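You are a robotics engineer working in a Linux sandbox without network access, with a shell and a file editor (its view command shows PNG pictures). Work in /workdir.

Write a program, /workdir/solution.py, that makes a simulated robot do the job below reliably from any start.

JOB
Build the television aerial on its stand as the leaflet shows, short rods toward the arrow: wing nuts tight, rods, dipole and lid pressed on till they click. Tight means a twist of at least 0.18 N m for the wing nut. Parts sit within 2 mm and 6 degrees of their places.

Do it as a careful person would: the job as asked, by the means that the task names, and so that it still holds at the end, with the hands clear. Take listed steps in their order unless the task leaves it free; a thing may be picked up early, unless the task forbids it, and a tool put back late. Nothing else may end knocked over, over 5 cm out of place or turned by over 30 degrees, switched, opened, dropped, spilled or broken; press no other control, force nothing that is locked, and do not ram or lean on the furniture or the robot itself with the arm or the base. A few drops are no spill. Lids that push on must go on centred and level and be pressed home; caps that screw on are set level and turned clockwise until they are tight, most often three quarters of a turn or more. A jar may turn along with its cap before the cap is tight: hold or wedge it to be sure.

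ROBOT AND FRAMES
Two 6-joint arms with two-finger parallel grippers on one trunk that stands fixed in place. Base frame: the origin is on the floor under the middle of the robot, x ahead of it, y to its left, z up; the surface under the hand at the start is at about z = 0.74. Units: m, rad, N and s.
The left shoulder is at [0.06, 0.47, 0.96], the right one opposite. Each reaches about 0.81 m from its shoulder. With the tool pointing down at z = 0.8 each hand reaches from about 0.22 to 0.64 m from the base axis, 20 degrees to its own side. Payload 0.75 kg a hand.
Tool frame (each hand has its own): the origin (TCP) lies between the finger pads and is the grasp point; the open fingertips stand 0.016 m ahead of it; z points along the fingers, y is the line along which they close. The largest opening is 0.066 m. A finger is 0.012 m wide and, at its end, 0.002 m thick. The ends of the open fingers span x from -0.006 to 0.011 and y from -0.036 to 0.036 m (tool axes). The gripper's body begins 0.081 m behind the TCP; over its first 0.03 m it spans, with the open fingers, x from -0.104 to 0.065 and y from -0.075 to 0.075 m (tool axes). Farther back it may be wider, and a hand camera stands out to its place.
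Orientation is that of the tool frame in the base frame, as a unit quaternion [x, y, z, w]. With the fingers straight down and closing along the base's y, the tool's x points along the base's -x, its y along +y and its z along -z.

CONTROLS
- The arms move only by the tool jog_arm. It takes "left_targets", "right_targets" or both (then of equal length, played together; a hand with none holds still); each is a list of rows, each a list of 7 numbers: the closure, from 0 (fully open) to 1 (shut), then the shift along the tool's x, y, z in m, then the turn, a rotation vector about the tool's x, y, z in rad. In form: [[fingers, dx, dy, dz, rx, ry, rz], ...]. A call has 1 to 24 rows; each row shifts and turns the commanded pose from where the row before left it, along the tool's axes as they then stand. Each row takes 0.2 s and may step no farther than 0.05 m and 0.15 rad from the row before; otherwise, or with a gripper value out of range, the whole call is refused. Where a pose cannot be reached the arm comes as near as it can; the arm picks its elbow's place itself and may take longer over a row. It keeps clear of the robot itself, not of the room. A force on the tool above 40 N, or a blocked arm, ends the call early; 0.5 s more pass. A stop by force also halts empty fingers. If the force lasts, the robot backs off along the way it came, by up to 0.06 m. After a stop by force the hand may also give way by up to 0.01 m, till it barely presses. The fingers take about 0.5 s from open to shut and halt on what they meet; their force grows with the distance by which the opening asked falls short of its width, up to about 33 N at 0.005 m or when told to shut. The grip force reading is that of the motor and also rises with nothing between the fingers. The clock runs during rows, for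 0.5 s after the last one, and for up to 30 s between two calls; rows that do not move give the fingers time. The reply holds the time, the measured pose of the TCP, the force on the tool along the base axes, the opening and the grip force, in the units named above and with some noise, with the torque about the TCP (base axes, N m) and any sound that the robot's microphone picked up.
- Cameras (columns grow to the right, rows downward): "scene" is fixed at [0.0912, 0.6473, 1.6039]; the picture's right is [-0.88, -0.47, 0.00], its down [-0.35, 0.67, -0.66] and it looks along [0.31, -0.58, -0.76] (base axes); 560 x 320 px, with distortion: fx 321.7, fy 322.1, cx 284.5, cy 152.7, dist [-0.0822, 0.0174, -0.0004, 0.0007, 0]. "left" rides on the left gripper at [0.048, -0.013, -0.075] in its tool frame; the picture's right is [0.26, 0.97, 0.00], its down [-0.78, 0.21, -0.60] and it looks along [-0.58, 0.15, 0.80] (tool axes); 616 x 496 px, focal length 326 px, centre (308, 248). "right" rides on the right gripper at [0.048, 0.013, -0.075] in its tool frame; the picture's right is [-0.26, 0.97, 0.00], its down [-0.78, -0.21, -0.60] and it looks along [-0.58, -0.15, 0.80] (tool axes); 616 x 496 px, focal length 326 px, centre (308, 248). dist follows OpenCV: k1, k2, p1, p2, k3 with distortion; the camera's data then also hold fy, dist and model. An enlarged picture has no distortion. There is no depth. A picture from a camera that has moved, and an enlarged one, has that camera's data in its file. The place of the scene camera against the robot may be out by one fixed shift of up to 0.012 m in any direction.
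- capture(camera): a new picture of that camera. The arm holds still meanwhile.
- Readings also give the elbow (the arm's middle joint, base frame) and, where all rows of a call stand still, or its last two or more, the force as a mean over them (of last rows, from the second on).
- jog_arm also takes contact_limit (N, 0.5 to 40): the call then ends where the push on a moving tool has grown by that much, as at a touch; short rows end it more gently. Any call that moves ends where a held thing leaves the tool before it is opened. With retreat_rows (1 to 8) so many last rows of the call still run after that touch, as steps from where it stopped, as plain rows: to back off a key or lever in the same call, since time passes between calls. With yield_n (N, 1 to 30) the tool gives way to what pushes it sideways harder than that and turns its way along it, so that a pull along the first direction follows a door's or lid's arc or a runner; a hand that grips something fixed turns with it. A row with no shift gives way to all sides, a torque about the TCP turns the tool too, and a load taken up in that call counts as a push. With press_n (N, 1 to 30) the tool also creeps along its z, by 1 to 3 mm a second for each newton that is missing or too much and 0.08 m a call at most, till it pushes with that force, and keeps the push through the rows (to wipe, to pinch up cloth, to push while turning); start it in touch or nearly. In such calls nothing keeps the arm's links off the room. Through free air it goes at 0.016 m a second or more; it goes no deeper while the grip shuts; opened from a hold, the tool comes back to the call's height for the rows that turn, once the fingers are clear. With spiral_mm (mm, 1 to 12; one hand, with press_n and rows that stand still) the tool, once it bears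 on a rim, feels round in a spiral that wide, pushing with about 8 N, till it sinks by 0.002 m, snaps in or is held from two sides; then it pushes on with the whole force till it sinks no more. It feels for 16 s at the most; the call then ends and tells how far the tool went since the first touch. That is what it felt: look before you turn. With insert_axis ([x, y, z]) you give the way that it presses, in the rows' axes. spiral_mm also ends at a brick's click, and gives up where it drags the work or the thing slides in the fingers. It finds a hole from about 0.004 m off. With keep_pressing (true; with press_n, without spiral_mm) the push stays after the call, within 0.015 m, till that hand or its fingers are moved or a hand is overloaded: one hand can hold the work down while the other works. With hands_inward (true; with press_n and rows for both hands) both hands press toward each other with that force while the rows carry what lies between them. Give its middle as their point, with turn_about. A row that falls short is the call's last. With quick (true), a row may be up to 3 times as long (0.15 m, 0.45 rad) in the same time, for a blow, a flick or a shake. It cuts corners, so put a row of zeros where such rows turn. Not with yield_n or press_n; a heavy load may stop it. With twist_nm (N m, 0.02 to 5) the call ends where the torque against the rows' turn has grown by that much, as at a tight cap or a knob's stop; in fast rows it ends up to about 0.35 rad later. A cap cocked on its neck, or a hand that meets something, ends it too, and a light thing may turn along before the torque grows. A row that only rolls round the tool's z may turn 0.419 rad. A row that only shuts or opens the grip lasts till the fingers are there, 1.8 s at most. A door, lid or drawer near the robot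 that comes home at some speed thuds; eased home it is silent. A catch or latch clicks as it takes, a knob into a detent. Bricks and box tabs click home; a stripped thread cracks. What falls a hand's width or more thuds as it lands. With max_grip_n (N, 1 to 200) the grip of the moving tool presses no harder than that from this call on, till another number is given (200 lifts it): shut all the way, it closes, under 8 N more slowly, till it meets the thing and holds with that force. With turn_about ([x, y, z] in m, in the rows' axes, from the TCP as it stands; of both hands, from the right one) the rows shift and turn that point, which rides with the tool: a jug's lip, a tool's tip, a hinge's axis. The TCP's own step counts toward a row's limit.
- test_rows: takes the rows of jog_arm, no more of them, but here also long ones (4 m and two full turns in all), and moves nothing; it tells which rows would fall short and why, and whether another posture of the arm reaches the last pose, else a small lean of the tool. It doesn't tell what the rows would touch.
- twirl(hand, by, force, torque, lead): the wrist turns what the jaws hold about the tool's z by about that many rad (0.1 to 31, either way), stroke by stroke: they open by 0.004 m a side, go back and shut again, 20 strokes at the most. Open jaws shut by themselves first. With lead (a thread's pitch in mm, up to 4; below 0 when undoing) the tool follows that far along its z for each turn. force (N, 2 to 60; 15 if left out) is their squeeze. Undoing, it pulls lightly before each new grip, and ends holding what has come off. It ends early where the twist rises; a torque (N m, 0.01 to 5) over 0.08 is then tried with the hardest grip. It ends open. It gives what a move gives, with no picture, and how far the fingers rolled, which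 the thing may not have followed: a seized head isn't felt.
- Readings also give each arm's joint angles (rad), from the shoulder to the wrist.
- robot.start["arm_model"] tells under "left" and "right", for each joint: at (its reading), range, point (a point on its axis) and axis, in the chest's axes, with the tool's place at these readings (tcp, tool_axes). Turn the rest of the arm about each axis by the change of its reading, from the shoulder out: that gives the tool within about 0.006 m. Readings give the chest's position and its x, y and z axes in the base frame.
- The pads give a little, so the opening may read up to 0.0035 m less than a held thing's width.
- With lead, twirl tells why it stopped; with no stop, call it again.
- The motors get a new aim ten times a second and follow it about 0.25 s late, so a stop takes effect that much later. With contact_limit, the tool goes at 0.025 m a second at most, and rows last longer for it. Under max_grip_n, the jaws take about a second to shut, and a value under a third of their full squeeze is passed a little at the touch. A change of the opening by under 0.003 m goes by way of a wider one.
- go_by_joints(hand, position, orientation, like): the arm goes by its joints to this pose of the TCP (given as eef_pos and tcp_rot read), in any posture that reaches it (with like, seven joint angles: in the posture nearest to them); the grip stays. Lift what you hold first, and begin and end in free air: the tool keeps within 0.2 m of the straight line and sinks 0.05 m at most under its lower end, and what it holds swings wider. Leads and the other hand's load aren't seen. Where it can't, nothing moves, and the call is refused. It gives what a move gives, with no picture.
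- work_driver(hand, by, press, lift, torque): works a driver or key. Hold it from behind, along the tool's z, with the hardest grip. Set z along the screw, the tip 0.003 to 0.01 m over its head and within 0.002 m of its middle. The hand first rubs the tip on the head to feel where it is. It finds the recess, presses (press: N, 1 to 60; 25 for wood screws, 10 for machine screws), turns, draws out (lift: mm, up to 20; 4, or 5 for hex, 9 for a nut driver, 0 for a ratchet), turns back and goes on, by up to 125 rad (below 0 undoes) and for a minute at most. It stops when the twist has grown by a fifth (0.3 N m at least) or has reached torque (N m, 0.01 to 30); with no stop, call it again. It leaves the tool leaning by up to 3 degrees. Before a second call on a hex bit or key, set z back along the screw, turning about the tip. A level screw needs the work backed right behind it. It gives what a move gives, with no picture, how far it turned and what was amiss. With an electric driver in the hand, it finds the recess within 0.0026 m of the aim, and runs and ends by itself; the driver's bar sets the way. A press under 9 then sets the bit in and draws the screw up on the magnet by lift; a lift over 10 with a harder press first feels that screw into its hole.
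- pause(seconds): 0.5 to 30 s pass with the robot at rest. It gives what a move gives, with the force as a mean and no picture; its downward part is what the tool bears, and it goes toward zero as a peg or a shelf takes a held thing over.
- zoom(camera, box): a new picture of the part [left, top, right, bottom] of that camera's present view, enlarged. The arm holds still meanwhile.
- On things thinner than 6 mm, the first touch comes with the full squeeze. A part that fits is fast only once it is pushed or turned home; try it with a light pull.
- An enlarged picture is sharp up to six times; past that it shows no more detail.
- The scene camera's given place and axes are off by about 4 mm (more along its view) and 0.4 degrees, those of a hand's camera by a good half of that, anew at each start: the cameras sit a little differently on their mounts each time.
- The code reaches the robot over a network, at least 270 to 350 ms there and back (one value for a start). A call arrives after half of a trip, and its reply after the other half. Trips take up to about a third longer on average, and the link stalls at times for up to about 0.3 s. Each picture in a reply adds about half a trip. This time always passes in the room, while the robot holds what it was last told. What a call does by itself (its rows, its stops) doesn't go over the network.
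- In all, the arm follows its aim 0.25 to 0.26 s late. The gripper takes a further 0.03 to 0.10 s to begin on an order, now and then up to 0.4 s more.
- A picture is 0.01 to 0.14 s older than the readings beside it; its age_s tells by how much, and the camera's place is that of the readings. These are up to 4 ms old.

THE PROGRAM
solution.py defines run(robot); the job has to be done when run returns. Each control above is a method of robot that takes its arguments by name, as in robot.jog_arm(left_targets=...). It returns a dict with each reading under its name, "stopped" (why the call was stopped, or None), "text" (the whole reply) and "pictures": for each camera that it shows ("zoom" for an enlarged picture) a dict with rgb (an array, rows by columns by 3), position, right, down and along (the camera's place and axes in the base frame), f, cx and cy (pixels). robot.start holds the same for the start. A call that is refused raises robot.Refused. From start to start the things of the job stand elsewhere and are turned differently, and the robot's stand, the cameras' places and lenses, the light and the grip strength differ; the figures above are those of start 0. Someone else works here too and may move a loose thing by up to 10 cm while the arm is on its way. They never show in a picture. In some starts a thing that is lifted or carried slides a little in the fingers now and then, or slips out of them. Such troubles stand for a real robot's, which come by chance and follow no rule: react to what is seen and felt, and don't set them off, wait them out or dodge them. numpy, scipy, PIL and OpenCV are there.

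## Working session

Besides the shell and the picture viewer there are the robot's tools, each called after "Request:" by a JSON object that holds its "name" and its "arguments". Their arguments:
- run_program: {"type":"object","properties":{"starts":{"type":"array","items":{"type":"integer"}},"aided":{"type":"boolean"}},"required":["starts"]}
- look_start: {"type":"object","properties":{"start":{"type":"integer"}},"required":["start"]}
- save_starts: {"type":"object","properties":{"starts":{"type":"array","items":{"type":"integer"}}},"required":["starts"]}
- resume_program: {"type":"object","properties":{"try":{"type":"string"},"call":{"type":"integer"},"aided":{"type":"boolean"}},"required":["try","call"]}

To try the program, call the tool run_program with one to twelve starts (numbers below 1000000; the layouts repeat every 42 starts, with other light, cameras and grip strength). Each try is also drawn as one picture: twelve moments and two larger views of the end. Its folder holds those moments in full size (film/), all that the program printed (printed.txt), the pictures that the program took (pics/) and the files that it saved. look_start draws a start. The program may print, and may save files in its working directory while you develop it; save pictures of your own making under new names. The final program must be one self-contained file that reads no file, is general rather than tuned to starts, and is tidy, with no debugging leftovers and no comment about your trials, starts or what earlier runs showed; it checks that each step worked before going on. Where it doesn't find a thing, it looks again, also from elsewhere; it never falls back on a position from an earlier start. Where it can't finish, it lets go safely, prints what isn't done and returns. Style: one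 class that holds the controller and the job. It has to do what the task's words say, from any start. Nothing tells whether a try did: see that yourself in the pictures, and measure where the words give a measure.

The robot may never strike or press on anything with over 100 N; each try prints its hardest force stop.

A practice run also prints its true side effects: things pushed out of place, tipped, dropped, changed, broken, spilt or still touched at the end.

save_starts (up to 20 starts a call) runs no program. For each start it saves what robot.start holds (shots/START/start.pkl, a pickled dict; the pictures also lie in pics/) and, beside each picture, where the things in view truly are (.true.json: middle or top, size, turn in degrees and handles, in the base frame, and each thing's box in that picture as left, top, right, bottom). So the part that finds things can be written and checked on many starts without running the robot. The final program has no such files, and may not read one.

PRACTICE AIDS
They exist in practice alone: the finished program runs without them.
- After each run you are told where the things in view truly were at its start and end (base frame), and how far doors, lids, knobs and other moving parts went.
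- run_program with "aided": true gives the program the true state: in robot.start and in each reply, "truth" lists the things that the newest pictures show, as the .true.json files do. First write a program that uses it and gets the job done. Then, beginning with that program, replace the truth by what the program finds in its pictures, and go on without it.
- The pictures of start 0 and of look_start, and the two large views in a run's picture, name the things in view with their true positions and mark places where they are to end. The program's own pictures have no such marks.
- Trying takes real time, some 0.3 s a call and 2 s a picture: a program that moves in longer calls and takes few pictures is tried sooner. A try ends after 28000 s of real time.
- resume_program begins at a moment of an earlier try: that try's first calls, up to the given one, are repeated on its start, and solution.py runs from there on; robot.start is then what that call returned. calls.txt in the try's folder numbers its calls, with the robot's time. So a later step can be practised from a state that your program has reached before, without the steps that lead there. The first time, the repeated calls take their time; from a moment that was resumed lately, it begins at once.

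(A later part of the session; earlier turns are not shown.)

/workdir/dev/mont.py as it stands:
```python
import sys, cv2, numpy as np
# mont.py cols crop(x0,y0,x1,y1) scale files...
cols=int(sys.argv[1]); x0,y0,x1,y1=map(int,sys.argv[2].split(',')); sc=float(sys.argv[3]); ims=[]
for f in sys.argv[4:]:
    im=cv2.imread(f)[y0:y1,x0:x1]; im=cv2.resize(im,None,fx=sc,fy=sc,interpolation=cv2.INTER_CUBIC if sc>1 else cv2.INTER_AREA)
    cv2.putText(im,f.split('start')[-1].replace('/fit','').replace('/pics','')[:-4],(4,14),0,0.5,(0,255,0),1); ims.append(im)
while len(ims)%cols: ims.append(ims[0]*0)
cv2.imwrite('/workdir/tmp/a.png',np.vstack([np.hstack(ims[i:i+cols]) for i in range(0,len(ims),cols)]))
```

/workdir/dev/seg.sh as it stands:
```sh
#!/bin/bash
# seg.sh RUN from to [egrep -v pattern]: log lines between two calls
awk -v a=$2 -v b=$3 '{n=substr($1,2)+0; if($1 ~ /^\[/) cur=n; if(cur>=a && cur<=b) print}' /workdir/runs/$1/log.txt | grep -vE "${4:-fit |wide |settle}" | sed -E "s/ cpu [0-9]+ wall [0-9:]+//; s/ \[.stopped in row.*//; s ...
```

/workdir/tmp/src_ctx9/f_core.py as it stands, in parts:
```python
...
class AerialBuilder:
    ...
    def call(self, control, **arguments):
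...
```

```bash
cd /workdir; cat src/h_seek.py src/z_dev.py src/t12.py; cat dev/sg.sh dev/story.sh
```

```text
    # ---- finding the parts
    def keep(self, view, number, close=False):
        """Gives a view a frame of its own, so that it stays of use when the hand has moved on."""
        self.add(f'view {number}', view.camera, np.eye(4), np.full(6, 1e-6))
        view.camera, view.close = f'view {number}', close
        self.attach(view.camera, None)
        return view

    def enter(self, name, kind, T):
        """Enters a part that lies about at T."""
        self.add(name, None, T, np.ones(6), kind=kind)
        self.P[self.nodes[name].at, self.nodes[name].at] = lying_doubt(kind, T, 30)

    def forget(self, name):
        self.lost_at = self.pose(name)[:3, 3]
        self.attach(name, None)
        self.nodes[name].kind = None

    def ground(self, name):
        """Takes in that a part lies flat, if its foot is clearly on the mat or clearly beside it."""
        kind, T = self.nodes[name].kind, self.pose(name)
        rest = max(RESTS[kind], key=lambda U: U[2, :3] @ T[2, :3])
        flat = frame(turn(np.cross(T[:3, :3] @ rest[2, :3], UP)) @ T[:3, :3], T[:3, 3])
        corners = move(inv(self.pose('mat')) @ flat, SHAPES[kind].corners)
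        beyond = (np.abs(corners[corners[:, 2] < corners[:, 2].min() + 0.003, :2]) - MAT_SIZE / 2).max(1)
        if rest[2, :3] @ T[2, :3] > 0.95 and (beyond.max() < -0.006 or beyond.min() > 0.006):
            height = (MAT if beyond.max() < 0 else TABLE) - lowest(SHAPES[kind], flat)
            if abs(height) < 0.005:
                D, J = self.relative(name, None)
                A = adjoint(inv(frame(D[:3, :3])))
                H = A.T @ np.diag(1 / spread(1e3, 1e3, 0.6, 0.4, 0.4, 1e3) ** 2) @ A
                self.update(J, H, H @ offset(D, lifted(flat, height)))

    def shown(self, view, points):
        """The share of some points (base frame) that lie in the free area of a view."""
        uv = np.rint(project(view, move(inv(self.pose(view.camera)), points))).astype(int)
        uv = uv[((uv >= 0) & (uv < view.size)).all(1)]
        return view.free[uv[:, 1], uv[:, 0]].sum() / len(points)

    def weigh(self, views, kind, T, seen_in):
        """How far all the views bear out that a part lies at T, as it was seen in one of them."""
        (first, K), option = self.chain(seen_in.camera), Rec(kind=kind, T=T, evidence=0.0, seen_in=seen_in, views=[], close=False)
        for view in views:
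            shown = self.shown(view, move(T, CLOUDS[kind]))
            if shown > 0.3:
                camera, J = self.chain(view.camera)
                C = inv(camera) @ T
                J = adjoint(inv(first) @ T) @ K - adjoint(C) @ J
                found = search(view, TELLING[kind], C, J @ self.P @ J.T + np.diag(spread(2, 2, 3, 3, 3, 2) ** 2), view.blockers, 2)
                value = found.score * likeness(view, kind, found.C) - 0.004 * found.odd if found else 0
                value *= 1 if tilt(T) < 0.5 else 0.9 if tilt(T) < 2 else 0.8
                option.evidence += shown * (value - 0.22) * (2 if view.close else 1)
                option.close |= view.close
                option.views += [view] * (value > 0.25 and view is not seen_in)
        return option

    def spots(self, views, kinds, only=None):
        """Where the views show something like the mark of a missing part of those kinds, first where they agree best."""
        kind = next(filter(self.missing, kinds), None)
        if kind is None:
            return []
        for view in views:
            view.blockers = self.blockers(view)
            view.free = ~silhouette(view, view.blockers, 4)
        found = [patches(view, self.pose(view.camera), kind, view.free) for view in views]
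        for spot in itertools.chain(*found):
            values = [max((other.value for other in others if norm(other.place - spot.place) < 0.02), default=0)
                      for view, others in zip(views, found) if self.shown(view, spot.place[None])]
            spot.kinds, spot.rank = kinds, spot.value + (kind != 'boom') * 3 * sum(values) / (len(values) + 1)
        wanted = [spot for spot in itertools.chain(*found) if (only is None or any(spot.view is view for view in only))
                  and (np.abs(move(inv(self.pose('mat')), spot.place)[:2]) < WORK_AREA).all()]
        return sorted(wanted, key=lambda spot: -spot.rank)

    def missing(self, kind):
        names = [kind] if MARKS[kind].count == 1 else [f'{kind} {k + 1}' for k in range(MARKS[kind].count)]
        return [name for name in names if name not in self.nodes or not self.nodes[name].kind]

    def accept(self, option):
        """Enters a part that was found, unless another thing is in its place or it turns out to float or to be sunk."""
        kind, name = option.kind, self.missing(option.kind)[0]
        if distance(SHAPES[kind], move(inv(option.T), self.obstacles(self.layout()))) < -0.002:
            return False
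        self.enter(name, kind, option.T)
        for view in [option.seen_in] + option.views:
            self.locate(view, name, tries=0 if view is option.seen_in else 3)
        log('accepted', name, round(option.evidence, 2), brief(self.pose(name)), len(option.views), 'low', round(lowest(SHAPES[kind], self.pose(name)) * 1e3))  # dev
        if not option.close and not TABLE - 0.007 < lowest(SHAPES[kind], self.pose(name)) < MAT + 0.007:
            self.nodes[name].kind = None
            return False
        self.ground(name)
        return True

    def explain(self, views, spot, kinds):
        """The part of those kinds, and its pose, that accounts best for a spot, and whether that is beyond doubt; or None."""
        view, camera, options = spot.view, self.pose(spot.view.camera), []
        for kind in filter(self.missing, kinds):
            poses = matches(view, camera, kind, guesses(spot, camera, kind, view.free), view.blockers)
            options += [self.weigh(views, kind, T, view) for T in poses]
        log('  spot', (spot.place[:2] * 1e3).round(), view.camera, round(spot.rank, 2), [f'{o.kind} {o.evidence:.2f} t{tilt(o.T) / DEG:.0f}' for o in options])  # dev
        if not options:
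            return None
        best, *rivals = sorted(options, key=lambda option: -option.evidence)
        plain = tilt(best.T) < 0.5 and all(rival.evidence < (0.65 if best.kind == 'boom' else 0.8) * best.evidence for rival in rivals)
        best.sure = best.evidence > (0.55 if best.kind == 'boom' else 0.3) and (plain or best.close)
        return best

    def recognise(self, views, patience, only=None):
        """Enters those of the missing parts that the views show clearly, or only those that catch the eye in some of them.

        Returns the spots that are left to explain, the most promising first."""
        left = []
        for kinds in FAMILIES:
            tried, failures, spots = [], 0, self.spots(views, kinds, only)
            while spots and failures < patience:
                spot = spots.pop(0)
                if sum(norm(other.place - spot.place) < 0.02 for other in tried) < 2:
                    best = self.explain(views, spot, kinds)
                    tried.append(spot)
                    if best and best.sure and self.accept(best):
                        spots = self.spots(views, kinds, only)
                    else:
                        failures += 1
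                        spot.rank += 4 * max(best.evidence, 0) if best else 0
                        left.append(spot)
            left += spots
        return sorted(left, key=lambda spot: -spot.rank)

    def lacking(self):
        return [name for kind in MARKS for name in self.missing(kind)]

    def look_down(self, views, point, reach, hands=None):
        """Adds to the views one of a point from about that far, from a side that it has not been seen from."""
        cameras = [self.pose(view.camera) for view in views]
        avoid = [T[:3, 2] for T in cameras if norm(T[:3, 3] + reach * T[:3, 2] - point) < 0.09]
        for hand in hands or HANDS[::1 if point[1] > 0 else -1]:
            if not self.load(hand):
                self.park(OTHER[hand])
                lookout = self.lookout(hand, point, reach, avoid)
                if lookout:
                    self.travel(hand, lookout.q, OPENING)
                    views.append(self.keep(self.picture(hand), len(views), reach < 0.26))
                    return

    def survey(self, views):
        for hand in HANDS:
            for x, y in SURVEY:
                self.look_down(views, np.array([x, y * SIDE[hand], MAT]), 0.34, [hand])

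    def examine(self, views, spots, count):
        """Takes a close look at the most promising of the spots, until nothing is missing."""
        seen = []
        for spot in spots:
            if len(seen) < count and any(map(self.missing, spot.kinds)) and all(norm(spot.place - place) > 0.05 for place in seen):
                seen.append(spot.place)
                before = len(views)
                for _ in range(2):
                    self.look_down(views, spot.place, 0.2)
                self.recognise(views, 3, views[before:])

    def seek(self, kind=None):
        """Looks for the missing parts: near the place where one was lost, and if that yields none of the kind that is needed,
        all over the table and once more from other sides."""
        views, place, self.lost_at = [], self.lost_at, None
        if place is not None:
            for _ in range(2):
                self.look_down(views, np.append(place[:2], MAT), 0.3)
            self.examine(views, self.recognise(views, 6), 2)
        for _ in range(2):
            if self.lacking() and not (kind and self.loose(kind)):
                self.survey(views)
                if not self.layout():
                    self.find_mat(views)
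                self.dump_views(views)  # dev
                self.examine(views, self.recognise(views, 10), 8)
        if kind and not self.loose(kind):
            raise RuntimeError(f'no {kind} is to be found')

    def find_stand(self):
        """Looks for the stand after it has been pushed out of its place."""
        views = []
        self.loosen('stand', 8 * SLIDING)
        for _ in range(2):
            self.look_down(views, self.pose('stand')[:3, 3], 0.33)
        if not [view for view in views if self.locate_work(view, spread(25, 25, 0.1, 0.03, 0.03, 6))]:
            raise RuntimeError('the stand is not to be found')
        self.shifted = False

    def find_mat(self, views):
        """Finds the mat as the rectangle of its size that holds the most blue, and lines the views up on its outline."""
        grid = np.stack(np.meshgrid(np.arange(0, 1, 0.005), np.arange(-0.8, 0.9, 0.005), [MAT], indexing='ij'), -1)[:, :, 0]
        votes, counts = np.zeros((2, *grid.shape[:2]), np.float32)
        for view in views:
            uv, free = project(view, move(inv(self.pose(view.camera)), grid)).astype(np.float32), ~silhouette(view, view.fingers, 4)
            votes += cv2.remap((2 * colour_map(view, 'blue') - 1) * free, uv, None, cv2.INTER_NEAREST)
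            counts += cv2.remap(free.astype(np.float32), uv, None, cv2.INTER_NEAREST)
        score = cv2.blur(votes / (counts + 0.1), tuple(int(v) for v in np.rint(MAT_SIZE[::-1] / 0.005)), borderType=cv2.BORDER_CONSTANT)
        self.add('mat', None, shift(*grid[np.unravel_index(score.argmax(), score.shape)]), spread(25, 25, 0.3, 0.03, 0.03, 0.5))
        for view in views:
            C, J = self.relative('mat', view.camera)
            cover, plain = J @ self.P @ J.T + np.diag(MAT_NOISE ** 2), mat_view(view, C)
            found = plain and search(plain, MAT_SHAPE, C, cover, view.fingers)
            if found and found.score > 0.4 and found.odd < 30:
                self.absorb(J, cover, found, MAT_NOISE)
            log('mat', view.camera, found and (round(found.score, 2), round(found.odd)))  # dev

# ================= development only
import pickle, os, json, time, sys, traceback
np.set_printoptions(precision=2, suppress=True, linewidth=200)
KINDS = {'aerial stand': 'stand', 'aerial boom': 'boom', 'boom clamp': 'clamp', 'reflector bracket': 'bracket', 'balun board': 'balun', 'wing nut': 'nut',
         'folded dipole': 'dipole', 'dipole lid': 'lid', 'reflector rod': 'reflector', 'long director rod': 'red', 'medium director rod': 'yellow', 'short director rod': 'green'}
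def log(*a):
    with open('log.txt', 'a') as f: print(f'[{Spy.count}]', *a, file=f)
def mm(x): return (np.array(x) / [MM, MM, MM, DEG, DEG, DEG]).round(1)
def brief(T): return f'{(T[:3,3]*1e3).round(1)} yaw {heading(T)/DEG:.1f} up {(T[:3,2]/DEG).round(1)[:2]}'
class Spy:
    count = 0; limit = 1e9
    def __init__(s, robot): s.r = robot; s.start = robot.start; s.Refused = robot.Refused
    def __getattr__(s, name):
        f = getattr(s.r, name)
        def g(**k):
            r = f(**k); Spy.count += 1
            if r.get('time_s', 0) > Spy.limit: raise SystemExit('time limit')
            extra = [l for l in r['text'].split('\n') if not l.startswith(('time_s', 'left_', 'right_', 'chest', 'truth', 'left joints', 'right joints', 'stops so far'))] if name not in ('capture', 'zoom') else [l for l in r['text'].split('\n') if 'heard' in l]
            if r.get('stopped') or extra: log('   reply', name, r.get('stopped'), [e for e in extra if e])
            with open('trace.txt', 'a') as t: print(Spy.count, name, {a: (len(v) if 'targets' in a else v) for a, v in k.items() if a not in ('like', 'position', 'orientation')}, r.get('time_s'), *[r.get(h + x) for h in HANDS if h in str(k) for x in ('_eef_pos', '_joint angles', '_force', '_ft_torque', '_gripper_width')], file=t)
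            if 'truth' in r: Spy.truth = r['truth']
            return r
        return g
def overlay(view, items):
    im = ((view.rgb[..., ::-1] / 255.) ** 0.7 * 255).astype(np.uint8).copy() if not hasattr(view, 'im') else view.im
    for shape, C, bl, col in items:
        s = samples(view, shape, C, bl, 500)
        if len(s.p):
            for x, y in np.rint(image_edges(view, C, s)[0]).astype(int): im[y, x] = col
    view.im = im
    return im
def trace_fit(self, view, name, found, good, wide, shape):
    if not hasattr(view, 'n'):
        view.n = Spy.count; os.makedirs('fit', exist_ok=True)
    if good or not name.startswith('nut'):
        C = found.C if found else inv(self.pose(view.camera)) @ self.pose(name.strip('+'))
        cv2.imwrite(f'fit/{view.n:04d}.jpg', overlay(view, [(shape, C, self.blockers(view, self.mounted if '+' in name else [name]), ((255, 0, 255) if wide else (255, 255, 0) if '+' in name else (0, 255, 255)) if good else (0, 0, 255))]), [1, 93])
    log('  wide' if wide else '  fit', name, 'none' if not found else f'{"ok" if good else "BAD"} score {found.score:.2f} odd {found.odd:.1f} share {found.share:.2f} away {mm(found.away)}')
AerialBuilder.trace_fit = trace_fit
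def checkpoint(self, tag):
    os.makedirs('state', exist_ok=True)
    d = {k: v for k, v in vars(self).items() if k != 'robot'}; d['_start'] = self.robot.start; d['_count'] = Spy.count
    pickle.dump(d, open(f'state/{Spy.count:04d}_{tag}.pkl', 'wb')); log('CHECKPOINT', tag, 't', self.reply['time_s'], 'cpu', round(time.process_time()), 'wall', time.strftime('%H:%M:%S'))
AerialBuilder.checkpoint = checkpoint
def revive(robot, path):
    d = pickle.load(open(path, 'rb')); b = AerialBuilder.__new__(AerialBuilder)
    spy = Spy(robot); spy.start = d.pop('_start'); Spy.count = d.pop('_count'); vars(b).update(d); b.robot = spy
    return b
def begin(robot):
    if robot.start.get('time_s', 1) > 0 or 'left_eef_pos' not in robot.start:
        paths = open('/workdir/src/resume.txt').read().strip().split('\n')
        gap = lambda p: abs(pickle.load(open(p, 'rb'))['reply']['time_s'] - robot.start.get('time_s', 0))
        return revive(robot, min(paths, key=gap))
    return AerialBuilder(Spy(robot))
def true_pose(t):
    kind = KINDS[t['name']]; c = SHAPES[kind].corners; mid = (c.min(0) + c.max(0)) / 2
    if kind == 'balun': mid[2] = 0.01
    return kind, frame(rz(t['yaw'] * DEG), t['centre']) @ shift(*-mid)
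def from_truth(self, things):
    n = {}
    for t in things:
        kind, T = true_pose(t); n[kind] = n.get(kind, 0) + 1
        self.add(f'{kind} {n[kind]}' if kind in ('nut', *ROD_LENGTHS) else kind, None, T, spread(1, 1, 0.5, 0.2, 0.2, 0.6), kind=kind)
def show_truth(self, hand, *kinds, above=0.):
    if 'truth' not in self.robot.start: return
    r = self.robot.capture(camera='scene')
    for t in ([] if 'truth' not in r else r['truth']['things'] if isinstance(r['truth'], dict) else r['truth']):
        if KINDS.get(t['name']) in kinds and t['centre'][2] > above: log('   TRUTH', {k: v for k, v in t.items() if k not in ('box', 'size')})

def state(b, hand, tag=''):
    r = b.reply
    log(tag, 'F', r[hand + '_force'], 'M', r[hand + '_ft_torque'], 'w', r[hand + '_gripper_width'], r[hand + '_gripper_force'], 'lag', ((b.q[hand] - b.aim[hand]) * 1e3).round(0), 'tool', (b.pose(hand)[:3, 3] * 1e3).round(1))

def dump_views(self, views):
    pickle.dump(dict(shots=[dict(rgb=v.rgb, f=v.f, c=v.c, hand=v.hand, q=v.q, width=v.width, close=v.close, truth=[]) for v in views], start=self.robot.start), open('survey.pkl', 'wb'))
AerialBuilder.dump_views = dump_views
def run(robot):
    b = begin(robot); Spy.limit = LIMIT
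    try:
        if not b.layout():
            b.attempt(b.prepare); log('LAYOUT', b.lacking(), *[f'\n    {n} {brief(T)}' for n, (k, T) in b.layout().items()]); b.checkpoint('survey')
        while len(b.mounted) < min(len(b.steps), UPTO):
            step = b.steps[len(b.mounted)]
            if not b.complete(step):
                log('GAVE UP', step.kind); print('GAVE UP', step.kind); b.placed = None
                if step.kind == 'boom': break
                for hand in HANDS: any(b.attempt(b.retire, hand) for _ in range(2))
                b.steps = b.steps[:len(b.mounted)] + [s for s in b.steps[len(b.mounted) + 1:] if s.on != step.kind]
        for hand in HANDS: b.attempt(b.retire, hand)
        print('mounted', len(b.mounted), 't', b.reply['time_s'])
    except BaseException:
        log(traceback.format_exc()); print(traceback.format_exc()[-100:], len(b.mounted))
LIMIT, UPTO = 2500, 99
#!/bin/bash
# compact variant of seg.sh
W=400 bash /workdir/dev/seg.sh "$@" | sed -E "s/ M \[[^]]*\]//; s/ lag \[[^]]*\]//; s/ w ([0-9.]+) [0-9.]+/ w\1/; s/, 'foot_top_z'.*//; s/, /,/g; s/reply jog_arm None//; s/(room -?[0-9.]{6})[0-9]+/\1/" | cut -c1-${WW:-130}
#!/bin/bash
# story.sh RUN [from to]: the main events of a run
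grep -E "WAY|CLEARING|take |CHECKPOINT|SETBACK|PECK|NUT|SCREW|PLACED|accepted|reply|GAVE|mount |LAYOUT" runs/$1/log.txt | sed -E 's/ cpu [0-9]+ wall [0-9:]+//; s/CHECKPOINT/CP/; s/ \[.stopped in row.*//; s/; the commanded pose is now the measured one//' | awk -v a=${2:-0} -v b=${3:-99999} '{n=substr($1,2)+0; if(n>=a && n<=b) print}' | cut -c1-${W:-150}
```

```bash
cd /workdir; W=140 bash dev/story.sh 036_start0 | grep -vE "PECK|take |mount |accepted|CP hover|CP set" | head -70
```

```text
[34] LAYOUT [] 
[34] CP survey t 114.7
[34] WAY boom right 2.7 direct (0, 0)
[34] CLEARING clamp right (24, 8)
[47] SETBACK RuntimeError('the fingers have missed the clamp') 
[51] WAY boom right 2.8 direct (0, 0)
[51] CLEARING clamp left (0, 16)
[72] WAY boom right 2.7 direct (0, 0)
[72] CLEARING nut 2 left (0, -16)
[83] SETBACK RuntimeError('the fingers have missed the nut 2') 
[87] WAY boom right 2.7 direct (0, 0)
[87] CLEARING nut 2 left (0, 16)
[98] SETBACK RuntimeError('the fingers have missed the nut 2') 
[106] WAY boom right 2.7 direct (0, 0)
[145] PLACED boom True [ 0.6  0.3  0.5 -1.1  0.2  0.1] False
[146] CP done boom t 370.9
[146] WAY clamp right 2.5 direct (0, 0)
[176] PLACED clamp True [ 0.2  0.1  0.6 -0.3 -1.5 -0.1] False
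[177] CP done clamp t 415.7
[177] WAY nut 1 left 6.7 staged (0, 0)
[198] WAY nut 1 left 2.4 direct (0, 0)
[241] SCREW nut 1 left cost 3.2 room 2.5 lean 25
[243] NUT nut 1 7.0 False
[268] NUT nut 1 3.2 False
[320] NUT nut 1 0.8 False
[336] NUT nut 1 0.3 False
[351] NUT nut 1 -0.4 True
[352] CP done nut 1 t 818.2
[352] WAY nut 3 left 10.5 staged (0, 8)
[365] SETBACK RuntimeError('the fingers have missed the nut 3') 
[574] SETBACK RuntimeError('no nut is to be found') 
[574] GAVE UP nut
[574] WAY bracket left 0.1 direct (0, 0)
[607] PLACED bracket True [ 0.4  0.2 -1.  -0.2 -0.4 -0.1] False
[608] CP done bracket t 1651.6
[670] SETBACK RuntimeError('the hand was stopped on its way') 
[771] SETBACK RuntimeError('no nut is to be found') 
    reply = self.robot.jog_arm(**{hand + '_targets': rows}, **options)
```

```bash
cd /workdir; WW=170 bash dev/sg.sh 036_start0 33 99 "travel|settle|spot|  fit|wide" | head -70; ls runs/036_start0/fit | head -30 | tr '\n' ' '
```

```text
[34] accepted nut 3 0.33 [397.5 437.5 743.2] yaw 158.4 up [1.9 57.3] 2 low 736
[34] LAYOUT [] 
 lid [570.5 -280. 744.2] yaw -134.4 up [1. -0.5] 
 stand [509. -31.2 747.2] yaw -91.0 up [0.1 -0.1] 
 dipole [401. -174. 746.6] yaw -1.3 up [-0.1 -0.3] 
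 red 1 [383. -355.8 746.7] yaw -91.5 up [0.1 0.1] 
 red 2 [643.4 -525.6 740.8] yaw -9.5 up [0.1 -0.] 
 yellow 1 [557.9 -402.8 737.8] yaw -90.5 up [-0.2 -4.1] 
 yellow 2 [529.2 -530. 747.9] yaw -23.0 up [-15.7 6.4] 
 clamp [598.7 -18.3 747.7] yaw -114.5 up [0.1 0.2] 
 green 1 [399.5 -497.4 749.] yaw -60.2 up [-1.4 2.2] 
 green 2 [638.6 -209.9 743.6] yaw 8.4 up [-7.4 0.4] 
 balun [422.7 -405.1 747.9] yaw 10.7 up [-0.1 -0.1] 
 reflector 1 [501.1 299.5 745.6] yaw 89.0 up [0.4 -0.1] 
 reflector 2 [501.8 346.3 746.9] yaw -91.1 up [0.1 -0.1] 
 reflector 3 [502.7 393.8 747.3] yaw -91.0 up [0.2 -0.1] 
 bracket [408.2 187.8 747.7] yaw -91.1 up [-0. -0.5] 
 boom [333.9 -17.5 747.9] yaw -91.1 up [0.2 -0.] 
 nut 1 [579.7 251.6 746.8] yaw 32.6 up [-0.3 0.4] 
 nut 2 [643.9 109.4 745.4] yaw 107.5 up [-1.5 -0.6] 
 nut 3 [395. 437.2 746.1] yaw 163.5 up [1.2 57.3]
[34] CHECKPOINT survey t 114.7
[34] WAY boom right 2.7 direct (0,0)
[34] CLEARING clamp right (24,8)
[38] take clamp right change [1.2 0.1 0.2 -0.1 0.2 -0.1] opening 0.044 lean 41
[43] grasp error [-1. 0.4 -0.2 0.2 -0.1 0.]
[44] gripped F [-6.5,-2.8,1.7] w0.0 tool [585.9 -56.1 765.3]
[47] SETBACK RuntimeError('the fingers have missed the clamp') 
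[51] accepted clamp 0.75 [581.9 76.7 746.2] yaw -98.3 up [1.4 -0.2] 1 low 746
[51] WAY boom right 2.8 direct (0,0)
[51] CLEARING clamp left (0,16)
[56] take clamp left change [4.5 3.6 0.6 0.5 -0.2 -0.2] opening 0.039 lean 23
[62] grasp error [0.5 -0.5 -0.6 0. 0.4 0.2]
[63] gripped F [-2.5,1.4,3.6] w0.022 tool [586.6 101. 772.3]
[67] doubt []
[72] WAY boom right 2.7 direct (0,0)
[72] CLEARING nut 2 left (0,-16)
[75] take nut 2 left change [0.1 -0.1 0.2 1.1 -0.5 -0.3] opening 0.032 lean 36
[79] grasp error [-1. 0.4 -0.4 -0.2 0. 0.2]
[80] gripped F [-4.4,2.4,6.6] w0.002 tool [638.8 114.1 770.5]
[83] SETBACK RuntimeError('the fingers have missed the nut 2') 
[87] accepted nut 2 0.45 [650.9 100.4 744.5] yaw 109.3 up [-0.2 6.] 1 low 744
[87] WAY boom right 2.7 direct (0,0)
[87] CLEARING nut 2 left (0,16)
[90] take nut 2 left change [0.6 1.1 2.6 -1.5 -3.9 -0.7] opening 0.032 lean 37
[94] grasp error [-0. 1.4 -1. 0.1 0.2 0.1]
[95] gripped F [-5.1,2.6,7.3] w0.0024 tool [647.4 102.1 774.4]
[98] SETBACK RuntimeError('the fingers have missed the nut 2') 
0029.jpg 0034.jpg 0038.jpg 0040.jpg 0051.jpg 0056.jpg 0058.jpg 0067.jpg 0075.jpg 0077.jpg 0087.jpg 0090.jpg 0092.jpg 0106.jpg 0111.jpg 0113.jpg 0121.jpg 0123.jpg 0125.jpg 0145.jpg 0148.jpg 0150.jpg 0156.jpg 0158.jpg 0176.jpg 0182.jpg 0184.jpg 0193.jpg 0201.jpg 0203.jpg 
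```

```bash
cd /workdir; rm -f tmp/a.png; python3 dev/mont.py 3 108,120,508,496 1 runs/036_start0/fit/0040.jpg runs/036_start0/fit/0077.jpg runs/036_start0/fit/0092.jpg; cat dev/q1.py | head -30; ls runs/036_start0/
```

```text
import sys, os, glob, re as _re
os.chdir('/workdir/tmp')
exec(open('/workdir/src/lib.py').read())
from PIL import Image
lines=[]
def log(*a): lines.append(' '.join(map(str,a)))
class R: Refused=Exception; start=None
def pics(run):
    caps=[int(l.split()[0]) for l in open(run+'/trace.txt') if l.split()[1]=='capture']
    files=[f for f in sorted(glob.glob(run+'/pics/*.png'), key=lambda f:int(os.path.basename(f).split('_')[0])) if not os.path.basename(f).startswith('000_')]
    return dict(zip(caps,files))
def load(f):
    d=json.load(open(f[:-4]+'.json')); d={k:np.array(v) if isinstance(v,list) else v for k,v in d.items()}; d['rgb']=np.array(Image.open(f).convert('RGB')); return d
if __name__=='__main__':
  for run in sys.argv[1:]:
    run='/workdir/runs/'+run; P=pics(run); states=sorted(glob.glob(run+'/state/*set nut*'))
    for l in open(run+'/log.txt'):
        m=_re.match(r'\[(\d+)\] NUT (nut \d) (\S+) (\S+)',l)
        if not m: continue
        n=int(m[1]); st=[s for s in states if int(os.path.basename(s)[:4])<=n][-1]
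        b=revive(R,st); f=P[n]; hand=f.split('_')[-1][:-4]; pic=load(f); name=m[2]; step=b.steps[len(b.mounted)]
        b.robot=Rec(start=b.robot.start, capture=lambda camera: dict(pictures={camera:pic}, text=''))
        b.reply=dict(b.reply); b.reply[hand+'_gripper_width']=CLEAR
        q=[l for l in open(run+'/trace.txt') if l.startswith(f'{n-1} ')][0]; q=np.delete(eval(_re.findall(r'\[[^\]]*\]',q)[1]),2)
        b.note_joints(hand,q); b.loosen('stand',3*SLIDING); lines.clear(); Spy.count=n
        others=b.fixture(step,(b.pose(step.on)@step.seats[0])[:3,3]); t=time.time()
        view=b.sight(hand,others,None); k=len(lines)
        h=view and b.find_nut(view,name,step)
        print(run[-8:],n,name,'old',m[3],m[4],'new',h and round(h*1e3,1),f'{time.time()-t:.1f}s',' | '.join(_re.sub(r' share.*','',x).strip() for x in lines[:k]+lines[-1:]).replace('score ','').replace('odd ',''))
calls.txt
film
film.png
fit
log.txt
pics
printed.txt
solution.py
state
survey.pkl
trace.txt
```

View /workdir/tmp/a.png

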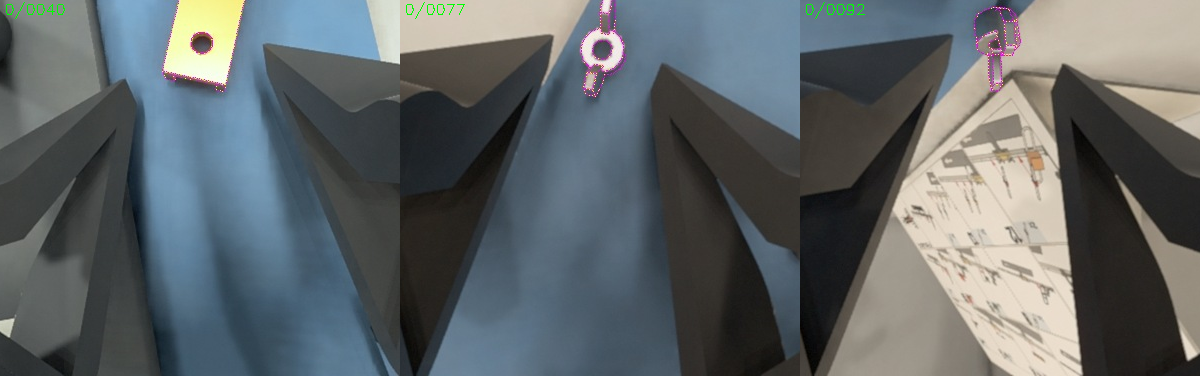

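```bash
cd /workdir; WW=150 bash dev/sg.sh 036_start0 352 385 "travel|settle|  fit|wide" | head -24; grep -E "^(36[0-5]|66[5-9]|670) " runs/036_start0/trace.txt | cut -c1-190; cat runs/036_start0/printed.txt | tail -30 | cut -c1-200; rm -f tmp/a.png; ls runs/036_start0/fit | awk '$1>"0352" && $1<"0380"' | tr '\n' ' '
```

```text
[352] TRUTH {'aerial stand',[0.506,-0.028,0.803],-90.0,0
[352] TRUTH {'wing nut',[0.676,0.114,0.746],-86.0,121
[352] TRUTH {'wing nut',[0.506,0.007,0.859],101.0,0
[352] TRUTH {'wing nut',[0.391,0.447,0.747],-179.0,90
[352] CHECKPOINT done nut 1 t 818.2
[352] WAY nut 3 left 10.5 staged (0,8)
[356] take nut 3 left change [-2.5 0.3 -0. 0.5 -1.2 1.5] opening 0.046 lean 31
[361] grasp error [0.2 -1.3 -1.5 0.3 -0.1 -0.1]
[362] gripped F [-1.3,-0.6,2.4] w0.0001 tool [398.4 460.3 762.4]
[365] SETBACK RuntimeError('the fingers have missed the nut 3') 
[369] spot [372. 434.] view 0 1.4 []
[369] spot [371. 436.] view 1 1.4 ['nut -0.12 t92']
[369] spot [317. 397.] view 0 1.38 ['nut 0.04 t10','nut -0.04 t170']
[369] spot [317. 396.] view 1 1.36 ['nut 0.10 t7','nut -0.04 t170']
[369] spot [316. 364.] view 1 1.29 ['nut -0.02 t9','nut -0.08 t171']
[369] spot [315. 362.] view 0 1.25 ['nut -0.08 t76']
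[373] spot [316. 396.] view 3 1.45 ['nut -0.30 t8','nut -0.22 t80']
[373] spot [314. 394.] view 2 1.45 []
[373] spot [370. 436.] view 3 1.41 ['nut -0.44 t3']
[377] spot [317. 396.] view 4 1.54 ['nut -0.72 t73']
[377] spot [322. 392.] view 5 1.51 ['nut -0.67 t88']
[377] spot [375. 430.] view 5 1.48 ['nut -0.86 t74']
[377] SETBACK RuntimeError('there is no way to take the nut 2') 
[382] spot [706. -45.] view 0 1.25 ['nut -0.09 t15','nut -0.03 t85']
360 jog_arm {'left_targets': 1} 844.6 [0.3931, 0.4564, 0.7688] [-0.335, 0.485, 0.0, 2.22, 1.021, 0.805, 0.279] [-0.2, 0.1, 2.2] [-0.1, 0.02, -0.02] 0.0462
361 jog_arm {'left_targets': 1} 845.7 [0.3968, 0.4525, 0.7643] [-0.319, 0.499, 0.0, 2.213, 1.04, 0.789, 0.272] [-3.6, -0.6, 1.9] [-0.08, 0.06, -0.02] 0.0462
362 jog_arm {'left_targets': 1} 846.9 [0.3993, 0.4528, 0.7638] [-0.316, 0.503, 0.0, 2.206, 1.04, 0.785, 0.274] [-1.3, -0.6, 2.4] [-0.08, 0.03, -0.04] 0.0001
363 jog_arm {'left_targets': 2} 848.2 [0.4001, 0.4478, 0.765] [-0.314, 0.503, 0.0, 2.224, 1.107, 0.787, 0.213] [3.2, 0.6, -1.4] [0.08, 0.0, -0.01] 0.0001
364 jog_arm {'left_targets': 1} 849.4 [0.4002, 0.447, 0.7658] [-0.314, 0.501, 0.0, 2.224, 1.108, 0.791, 0.213] [1.0, 0.2, -0.9] [0.08, -0.1, 0.09] 0.0459
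365 jog_arm {'left_targets': 5} 851.3 [0.3899, 0.4715, 0.7956] [-0.393, 0.398, 0.0, 2.239, 0.974, 0.859, 0.305] [3.9, 1.3, -3.8] [0.1, -0.02, 0.05] 0.0459
665 capture {'camera': 'left'} None None None None None None
666 jog_arm {'left_targets': 11, 'quick': True} 1827.8 [0.5366, 0.3749, 0.9842] [-0.038, 0.417, 0.0, 1.36, 0.618, 1.388, 0.846] [-5.8, -0.3, -0.1] [0.0, 0.01, 0.01] 0.0656
667 capture {'camera': 'left'} None None None None None None
668 jog_arm {'left_targets': 17, 'quick': True} 1832.8 [0.3473, 0.5286, 0.9939] [-0.314, -0.075, 0.0, 1.902, 0.168, 1.499, -0.091] [4.8, 2.0, -0.6] [-0.02, -0.1, 0.01] 0.0656
669 capture {'camera': 'left'} None None None None None None
670 jog_arm {'left_targets': 24, 'quick': True} 1839.2 [0.5415, 0.5162, 0.9898] [-0.091, 0.62, 0.0, 0.897, -0.012, 1.819, -0.312] [-9.7, -1.1, -1.8] [-0.03, -0.11, -0.02] 0.0656
GAVE UP nut
imit')
                                       ^^^^^^^^^^^^^^^^^^^^^^^^^^^^^^
SystemExit: time limit
 4
0356.jpg 0358.jpg 
```

```bash
cd /workdir; cat > dev/pv.py <<'E'
# pv.py RUN cols scale crop call...: montage of the raw pictures at calls (fit overlay if there is one)
import sys,glob,os,subprocess
run='/workdir/runs/'+sys.argv[1]
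caps=[int(l.split()[0]) for l in open(run+'/trace.txt') if l.split()[1]=='capture']
files=[f for f in sorted(glob.glob(run+'/pics/*.png'), key=lambda f:int(os.path.basename(f).split('_')[0])) if not os.path.basename(f).startswith('000_') and 'scene' not in f]
P=dict(zip(caps,files)); out=[]
for c in map(int,sys.argv[5:]):
    f=f'{run}/fit/{c:04d}.jpg'; out.append(f if os.path.exists(f) else P[min(P,key=lambda k:abs(k-c))])
if os.path.exists('/workdir/tmp/a.png'): os.remove('/workdir/tmp/a.png')
subprocess.run(['python3','/workdir/dev/mont.py',sys.argv[2],sys.argv[4],sys.argv[3],*out],cwd='/workdir')
E
python3 dev/pv.py 036_start0 4 0.6 0,0,616,496 356 358 367 369 371 373 375 377; grep -n "^\[67[01]\]" runs/036_start0/log.txt | cut -c1-220
```

```text
1017:[670]    RESYNC left [-0.02 -0.05  0.1   0.04 -0.06  0.01]
1018:[670] SETBACK RuntimeError('the hand was stopped on its way') 
1019:[670] travel left 19 spare 0.0 0 [30. 30.]
```

View /workdir/tmp/a.png

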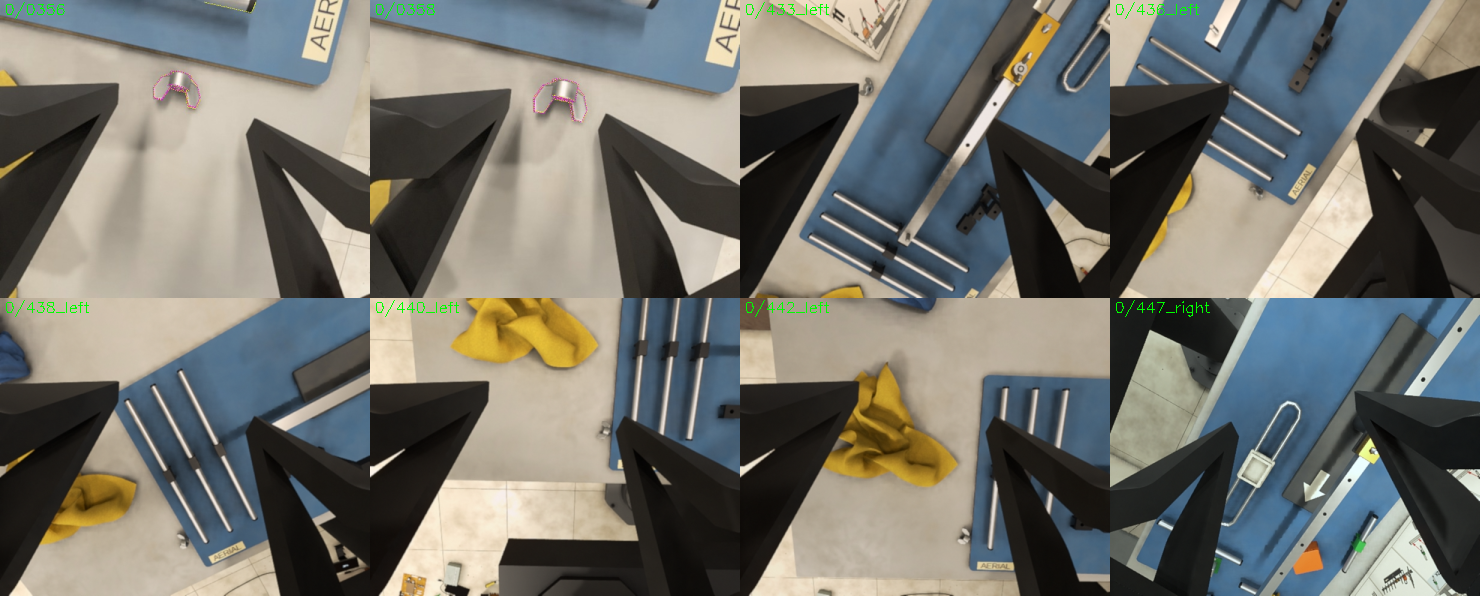

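```bash
cd /workdir; for r in 17 12 9 19; do grep CHECKPOINT runs/036_start$r/log.txt | sed -n '1p;$p'; done; grep -c capture runs/036_start17/trace.txt; grep "CHECKPOINT done" runs/036_start17/log.txt | awk '{printf "%s%s:%s/%s ", $4,($5 ~ /^[0-9]$/ ? $5 : ""),$(NF-4),$(NF-2)}'; echo; for r in 1 2 5; do echo == $r; W=110 bash dev/story.sh 036_start$r | grep -E "SETBACK|GAVE|CP done|heard|CLEARING|staged" | sed -E 's/RuntimeError//; s/reply jog_arm None//' | awk '{printf "%s | ", $0}' | sed -E 's/ +/ /g; s/CP done //g; s/SETBACK/!/g' | cut -c1-2200; echo; done
```

```text
[34] CHECKPOINT survey t 118.0 cpu 54 wall 03:28:47
[1267] CHECKPOINT done green 1 t 2265.4 cpu 361 wall 04:21:40
[39] CHECKPOINT survey t 142.4 cpu 79 wall 03:31:54
[1171] CHECKPOINT hover yellow 2 t 2482.4 cpu 583 wall 04:27:52
[43] CHECKPOINT survey t 143.1 cpu 68 wall 03:30:44
[1408] CHECKPOINT hover red 1 t 2348.8 cpu 363 wall 04:25:05
[39] CHECKPOINT survey t 133.9 cpu 70 wall 03:31:47
[1059] CHECKPOINT hover red 1 t 2048.6 cpu 328 wall 04:16:41
235
boom:290.1/108 clamp:400.0/120 nut2:639.9/139 nut3:818.8/155 bracket:873.9/164 nut1:1093.8/186 dipole:1188.4/202 balun:1283.4/218 lid:1383.2/233 reflector3:1438.6/245 reflector1:1539.4/258 reflector2:1901.8/309 red2:2000.2/325 red1:2057.2/334 yellow2:2110.6/341 yellow1:2161.9/348 green2:2207.0/353 green1:2265.4/361 
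== 1
[117] CLEARING lid right (0, 0) | [135] CLEARING clamp left (0, 0) | [154] CLEARING balun right (24, 0) | [163] CLEARING balun right (0, 0) | [182] CLEARING nut 2 left (0, 0) | [201] CLEARING nut 3 left (-24, -16) | [214] reply jog_arm stopped in row 24 (left hand): the held thing left the tool ['heard: thud', 'stopped in | [214] ! ('the hand was stopped on its way') | [215] ['heard: thud'] | [273] boom t 823.8 | [305] clamp t 885.2 | [455] nut 2 t 1186.0 | [563] nut 1 t 1401.3 | [597] bracket t 1454.7 | [630] WAY nut 3 left 3.7 staged (0, 0) | [711] WAY nut 3 left 11.9 staged (0, 0) | [722] WAY nut 3 left 9.5 staged (0, 0) | [764] WAY nut 3 left 3.6 staged (0, 0) | [775] WAY nut 3 left 6.9 staged (0, 0) | [828] WAY nut 3 left 8.2 staged (0, 0) | [832] WAY nut 3 left 8.5 staged (0, 0) | [896] WAY nut 3 left 10.5 staged (0, -8) | 

== 2
[30] CLEARING lid right (0, 0) | [85] boom t 221.0 | [130] clamp t 300.0 | [142] ! ('the fingers have missed the nut 3') | [287] ! ('the nut 3 does not go on') | [408] nut 3 t 730.4 | [480] nut 2 t 912.4 | [539] bracket t 1001.7 | [670] nut 1 t 1262.1 | [699] ['heard: snap'] | [705] ['heard: pop'] | [708] ! ('the dipole has not stayed on its seat') | [716] ['heard: snap'] | [717] ['heard: pop'] | [730] ['heard: snap'] | [738] dipole t 1383.2 | [840] balun t 1509.9 | [840] WAY lid right 3.6 staged (0, 0) | [900] ['heard: snap, pop'] | [987] ['heard: pop'] | [995] ['heard: snap'] | [1005] lid t 1782.0 | [1201] ! ('the reflector 2 does not go on') | [1235] ['heard: snap'] | [1243] reflector 2 t 2107.0 | [1399] ! ('the reflector 3 does not go on') | 

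== 5
[43] CLEARING clamp left (0, 0) | [61] CLEARING green 1 right (0, 0) | [139] boom t 342.6 | [183] clamp t 407.7 | [267] nut 2 t 590.7 | [283] ! ('the place is out of reach') | [372] nut 3 t 817.3 | [383] WAY bracket left 33.9 staged (0, 0) | [409] WAY bracket left 29.7 staged (0, 0) | [435] WAY bracket left 26.5 staged (0, 0) | [460] WAY bracket left 23.4 staged (0, 0) | [492] WAY bracket right 18.3 staged (0, 0) | [510] ['heard: thud, thud, thud'] | [664] ! ('no bracket is to be found') | [790] ! ('no bracket is to be found') | [920] ! ('no bracket is to be found') | 
```

```bash
cd /workdir; cat > dev/pv.py <<'E'
# pv.py RUN cols scale crop call...: montage of the raw pictures at calls (fit overlay if there is one)
import sys,glob,os,subprocess
run='/workdir/runs/'+sys.argv[1]
caps=[int(l.split()[0]) for l in open(run+'/trace.txt') if l.split()[1]=='capture']
files=[f for f in sorted(glob.glob(run+'/pics/*.png'), key=lambda f:int(os.path.basename(f).split('_')[0])) if not os.path.basename(f).startswith('000_')]
P=dict(zip(caps,files)); out=[]
for c in map(int,sys.argv[5:]):
    c=min(P,key=lambda k:abs(k-c)); f=f'{run}/fit/{c:04d}.jpg'; out.append(f if os.path.exists(f) else P[c])
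if os.path.exists('/workdir/tmp/a.png'): os.remove('/workdir/tmp/a.png')
subprocess.run(['python3','/workdir/dev/mont.py',sys.argv[2],sys.argv[4],sys.argv[3],*out],cwd='/workdir')
E
grep -A19 "LAYOUT" runs/036_start5/log.txt | grep -E "bracket|stand|boom"; WW=150 bash dev/sg.sh 036_start5 273 284 "travel|settle|  fit|wide|spot|TRUTH"; WW=150 bash dev/sg.sh 036_start5 372 515 "travel|settle|  fit|wide|spot|TRUTH|doubt|grasp err" | head -40; ls runs/036_start5/fit | awk '$1>"0372" && $1<"0515"' | tr '\n' ' '
```

```text
    stand [458.5  14.9 746.7] yaw -89.7 up [ 0.4 -0.1] 
    boom [284.2  24.6 747.8] yaw -89.8 up [-0.2 -0. ] 
    bracket [352.9 229.4 747. ] yaw -90.0 up [0.1 0.4]
[276] grasp error [0.4 0.2 -2.6 -0.1 0.1 -0.1]
[277] gripped F [-5.1,-0.9,1.3] w0.0138 tool [544. 464.2 766.]
[278] mount nut 3 left cost 0.2 ['boom','stand','clamp','nut 2']
[278] vantages [(0.24,[0.0,0.0,0.0]),(0.34,[10.0,-28.0,0.0]),(0.39,[28.0,10.0,0.0]),(0.42,[0.0,0.0,25.0])] plain 0.24
[281] doubt [0.3 0.3 0.6 0.5 0.7 0.4]
[283] doubt [0.2 0.2 0.4 0.4 0.5 0.3]
[283] SETBACK RuntimeError('the place is out of reach') 
[283] mount nut 3 left cost 0.3 ['boom','stand','clamp','nut 2']
[283] vantages [(0.14,[0.0,0.0,0.0]),(0.28,[-12.0,-28.0,0.0]),(0.29,[-28.0,12.0,0.0]),(0.31,[0.0,0.0,25.0])] plain 0.14
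[372] CHECKPOINT done nut 3 t 817.3
[372] WAY bracket left 0.1 direct (0,0)
[383] accepted bracket 0.63 [364.1 238.7 756.4] yaw -92.8 up [57. -4.3] 3 low 744
[383] WAY bracket left 33.9 staged (0,0)
[386] take bracket left change [-0.7 -1. -0.5 0.3 -0.1 -0.8] opening 0.038 lean 46
[391] gripped F [-2.7,1.1,2.0] w0.0232 tool [441.4 190.5 772.8]
[409] accepted bracket 1.0 [305.7 211.9 759.] yaw -57.7 up [48.9 29.7] 3 low 746
[409] WAY bracket left 29.7 staged (0,0)
[411] take bracket left change [-0.2 0. -0.2 0.1 -0.3 -0.3] opening 0.038 lean 27
[418] gripped F [-0.1,0.1,5.9] w0.0231 tool [395.7 215.5 763.7]
[435] accepted bracket 0.68 [301.9 239.6 758.6] yaw -60.4 up [49.6 28.6] 3 low 747
[435] WAY bracket left 26.5 staged (0,0)
[438] take bracket left change [-0.2 -0. 0. 0. 0. 0.5] opening 0.038 lean 12
[443] gripped F [-5.2,3.2,2.2] w0.0233 tool [400.6 246.1 765.5]
[460] accepted bracket 0.82 [329.5 57.6 758.7] yaw 43.5 up [-39. 41.9] 3 low 747
[460] WAY bracket left 23.4 staged (0,0)
[462] take bracket left change [0.4 -0.2 -0.3 -0.3 -0.2 -0.] opening 0.038 lean 3
[467] gripped F [0.1,0.2,4.4] w0.0234 tool [305.7 147.1 764.8]
[492] accepted bracket 1.56 [272.3 138.6 758.6] yaw -102.8 up [55.8 -12.8] 5 low 747
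[492] WAY bracket right 18.3 staged (0,0)
[495] take bracket right change [0.7 -0.1 0.3 -0.3 0. -0.2] opening 0.026 lean 30
[500] gripped F [-3.7,-6.2,2.1] w0.0115 tool [345.4 65.3 762.2]
[510]  ['heard: thud,thud,thud']
0375.jpg 0383.jpg 0386.jpg 0388.jpg 0395.jpg 0409.jpg 0411.jpg 0413.jpg 0422.jpg 0435.jpg 0438.jpg 0440.jpg 0447.jpg 0460.jpg 0462.jpg 0464.jpg 0472.jpg 0492.jpg 0495.jpg 0497.jpg 0504.jpg 
```

```bash
cd /workdir; WW=170 bash dev/sg.sh 036_start5 391 404 "spot|TRUTH" | head -14; WW=170 bash dev/sg.sh 036_start5 418 430 "spot|TRUTH" | head -8;  python3 dev/pv.py 036_start5 4 0.6 0,0,616,496 375 388 395 409 422 447 472 504
```

```text
[391] gripped F [-2.7,1.1,2.0] w0.0232 tool [441.4 190.5 772.8]
[392] travel left 32 spare -0.1 25 [8. 22.]
[395] fit bracket ok score 0.50 odd 0.3 share 1.00 away [0.4 -0.1 -0.1 0.5 -0.3 0.5]
[395] wide bracket ok score 0.51 odd 0.0 share 1.00 away [0.4 -0.1 -0.2 0.5 -0.4 0.5]
[395] doubt []
[400] travel left 27 spare 0.0 0 [10. 30.]
[403] travel left 7 spare 0.0 0 [30. 30.]
[418] gripped F [-0.1,0.1,5.9] w0.0231 tool [395.7 215.5 763.7]
[419] travel left 29 spare 0.0 12 [14. 22.]
[422] fit bracket ok score 0.58 odd 4.4 share 0.41 away [0.6 -0.4 -1.7 -1.9 -0.3 0.3]
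[422] wide bracket ok score 0.58 odd 0.1 share 0.41 away [0.6 -0.5 -1.7 -1.9 -0.3 0.4]
[422] doubt []
[427] travel left 14 spare -0.5 25 [15. 30.]
[429] travel left 10 spare 0.0 0 [30. 30.]
```

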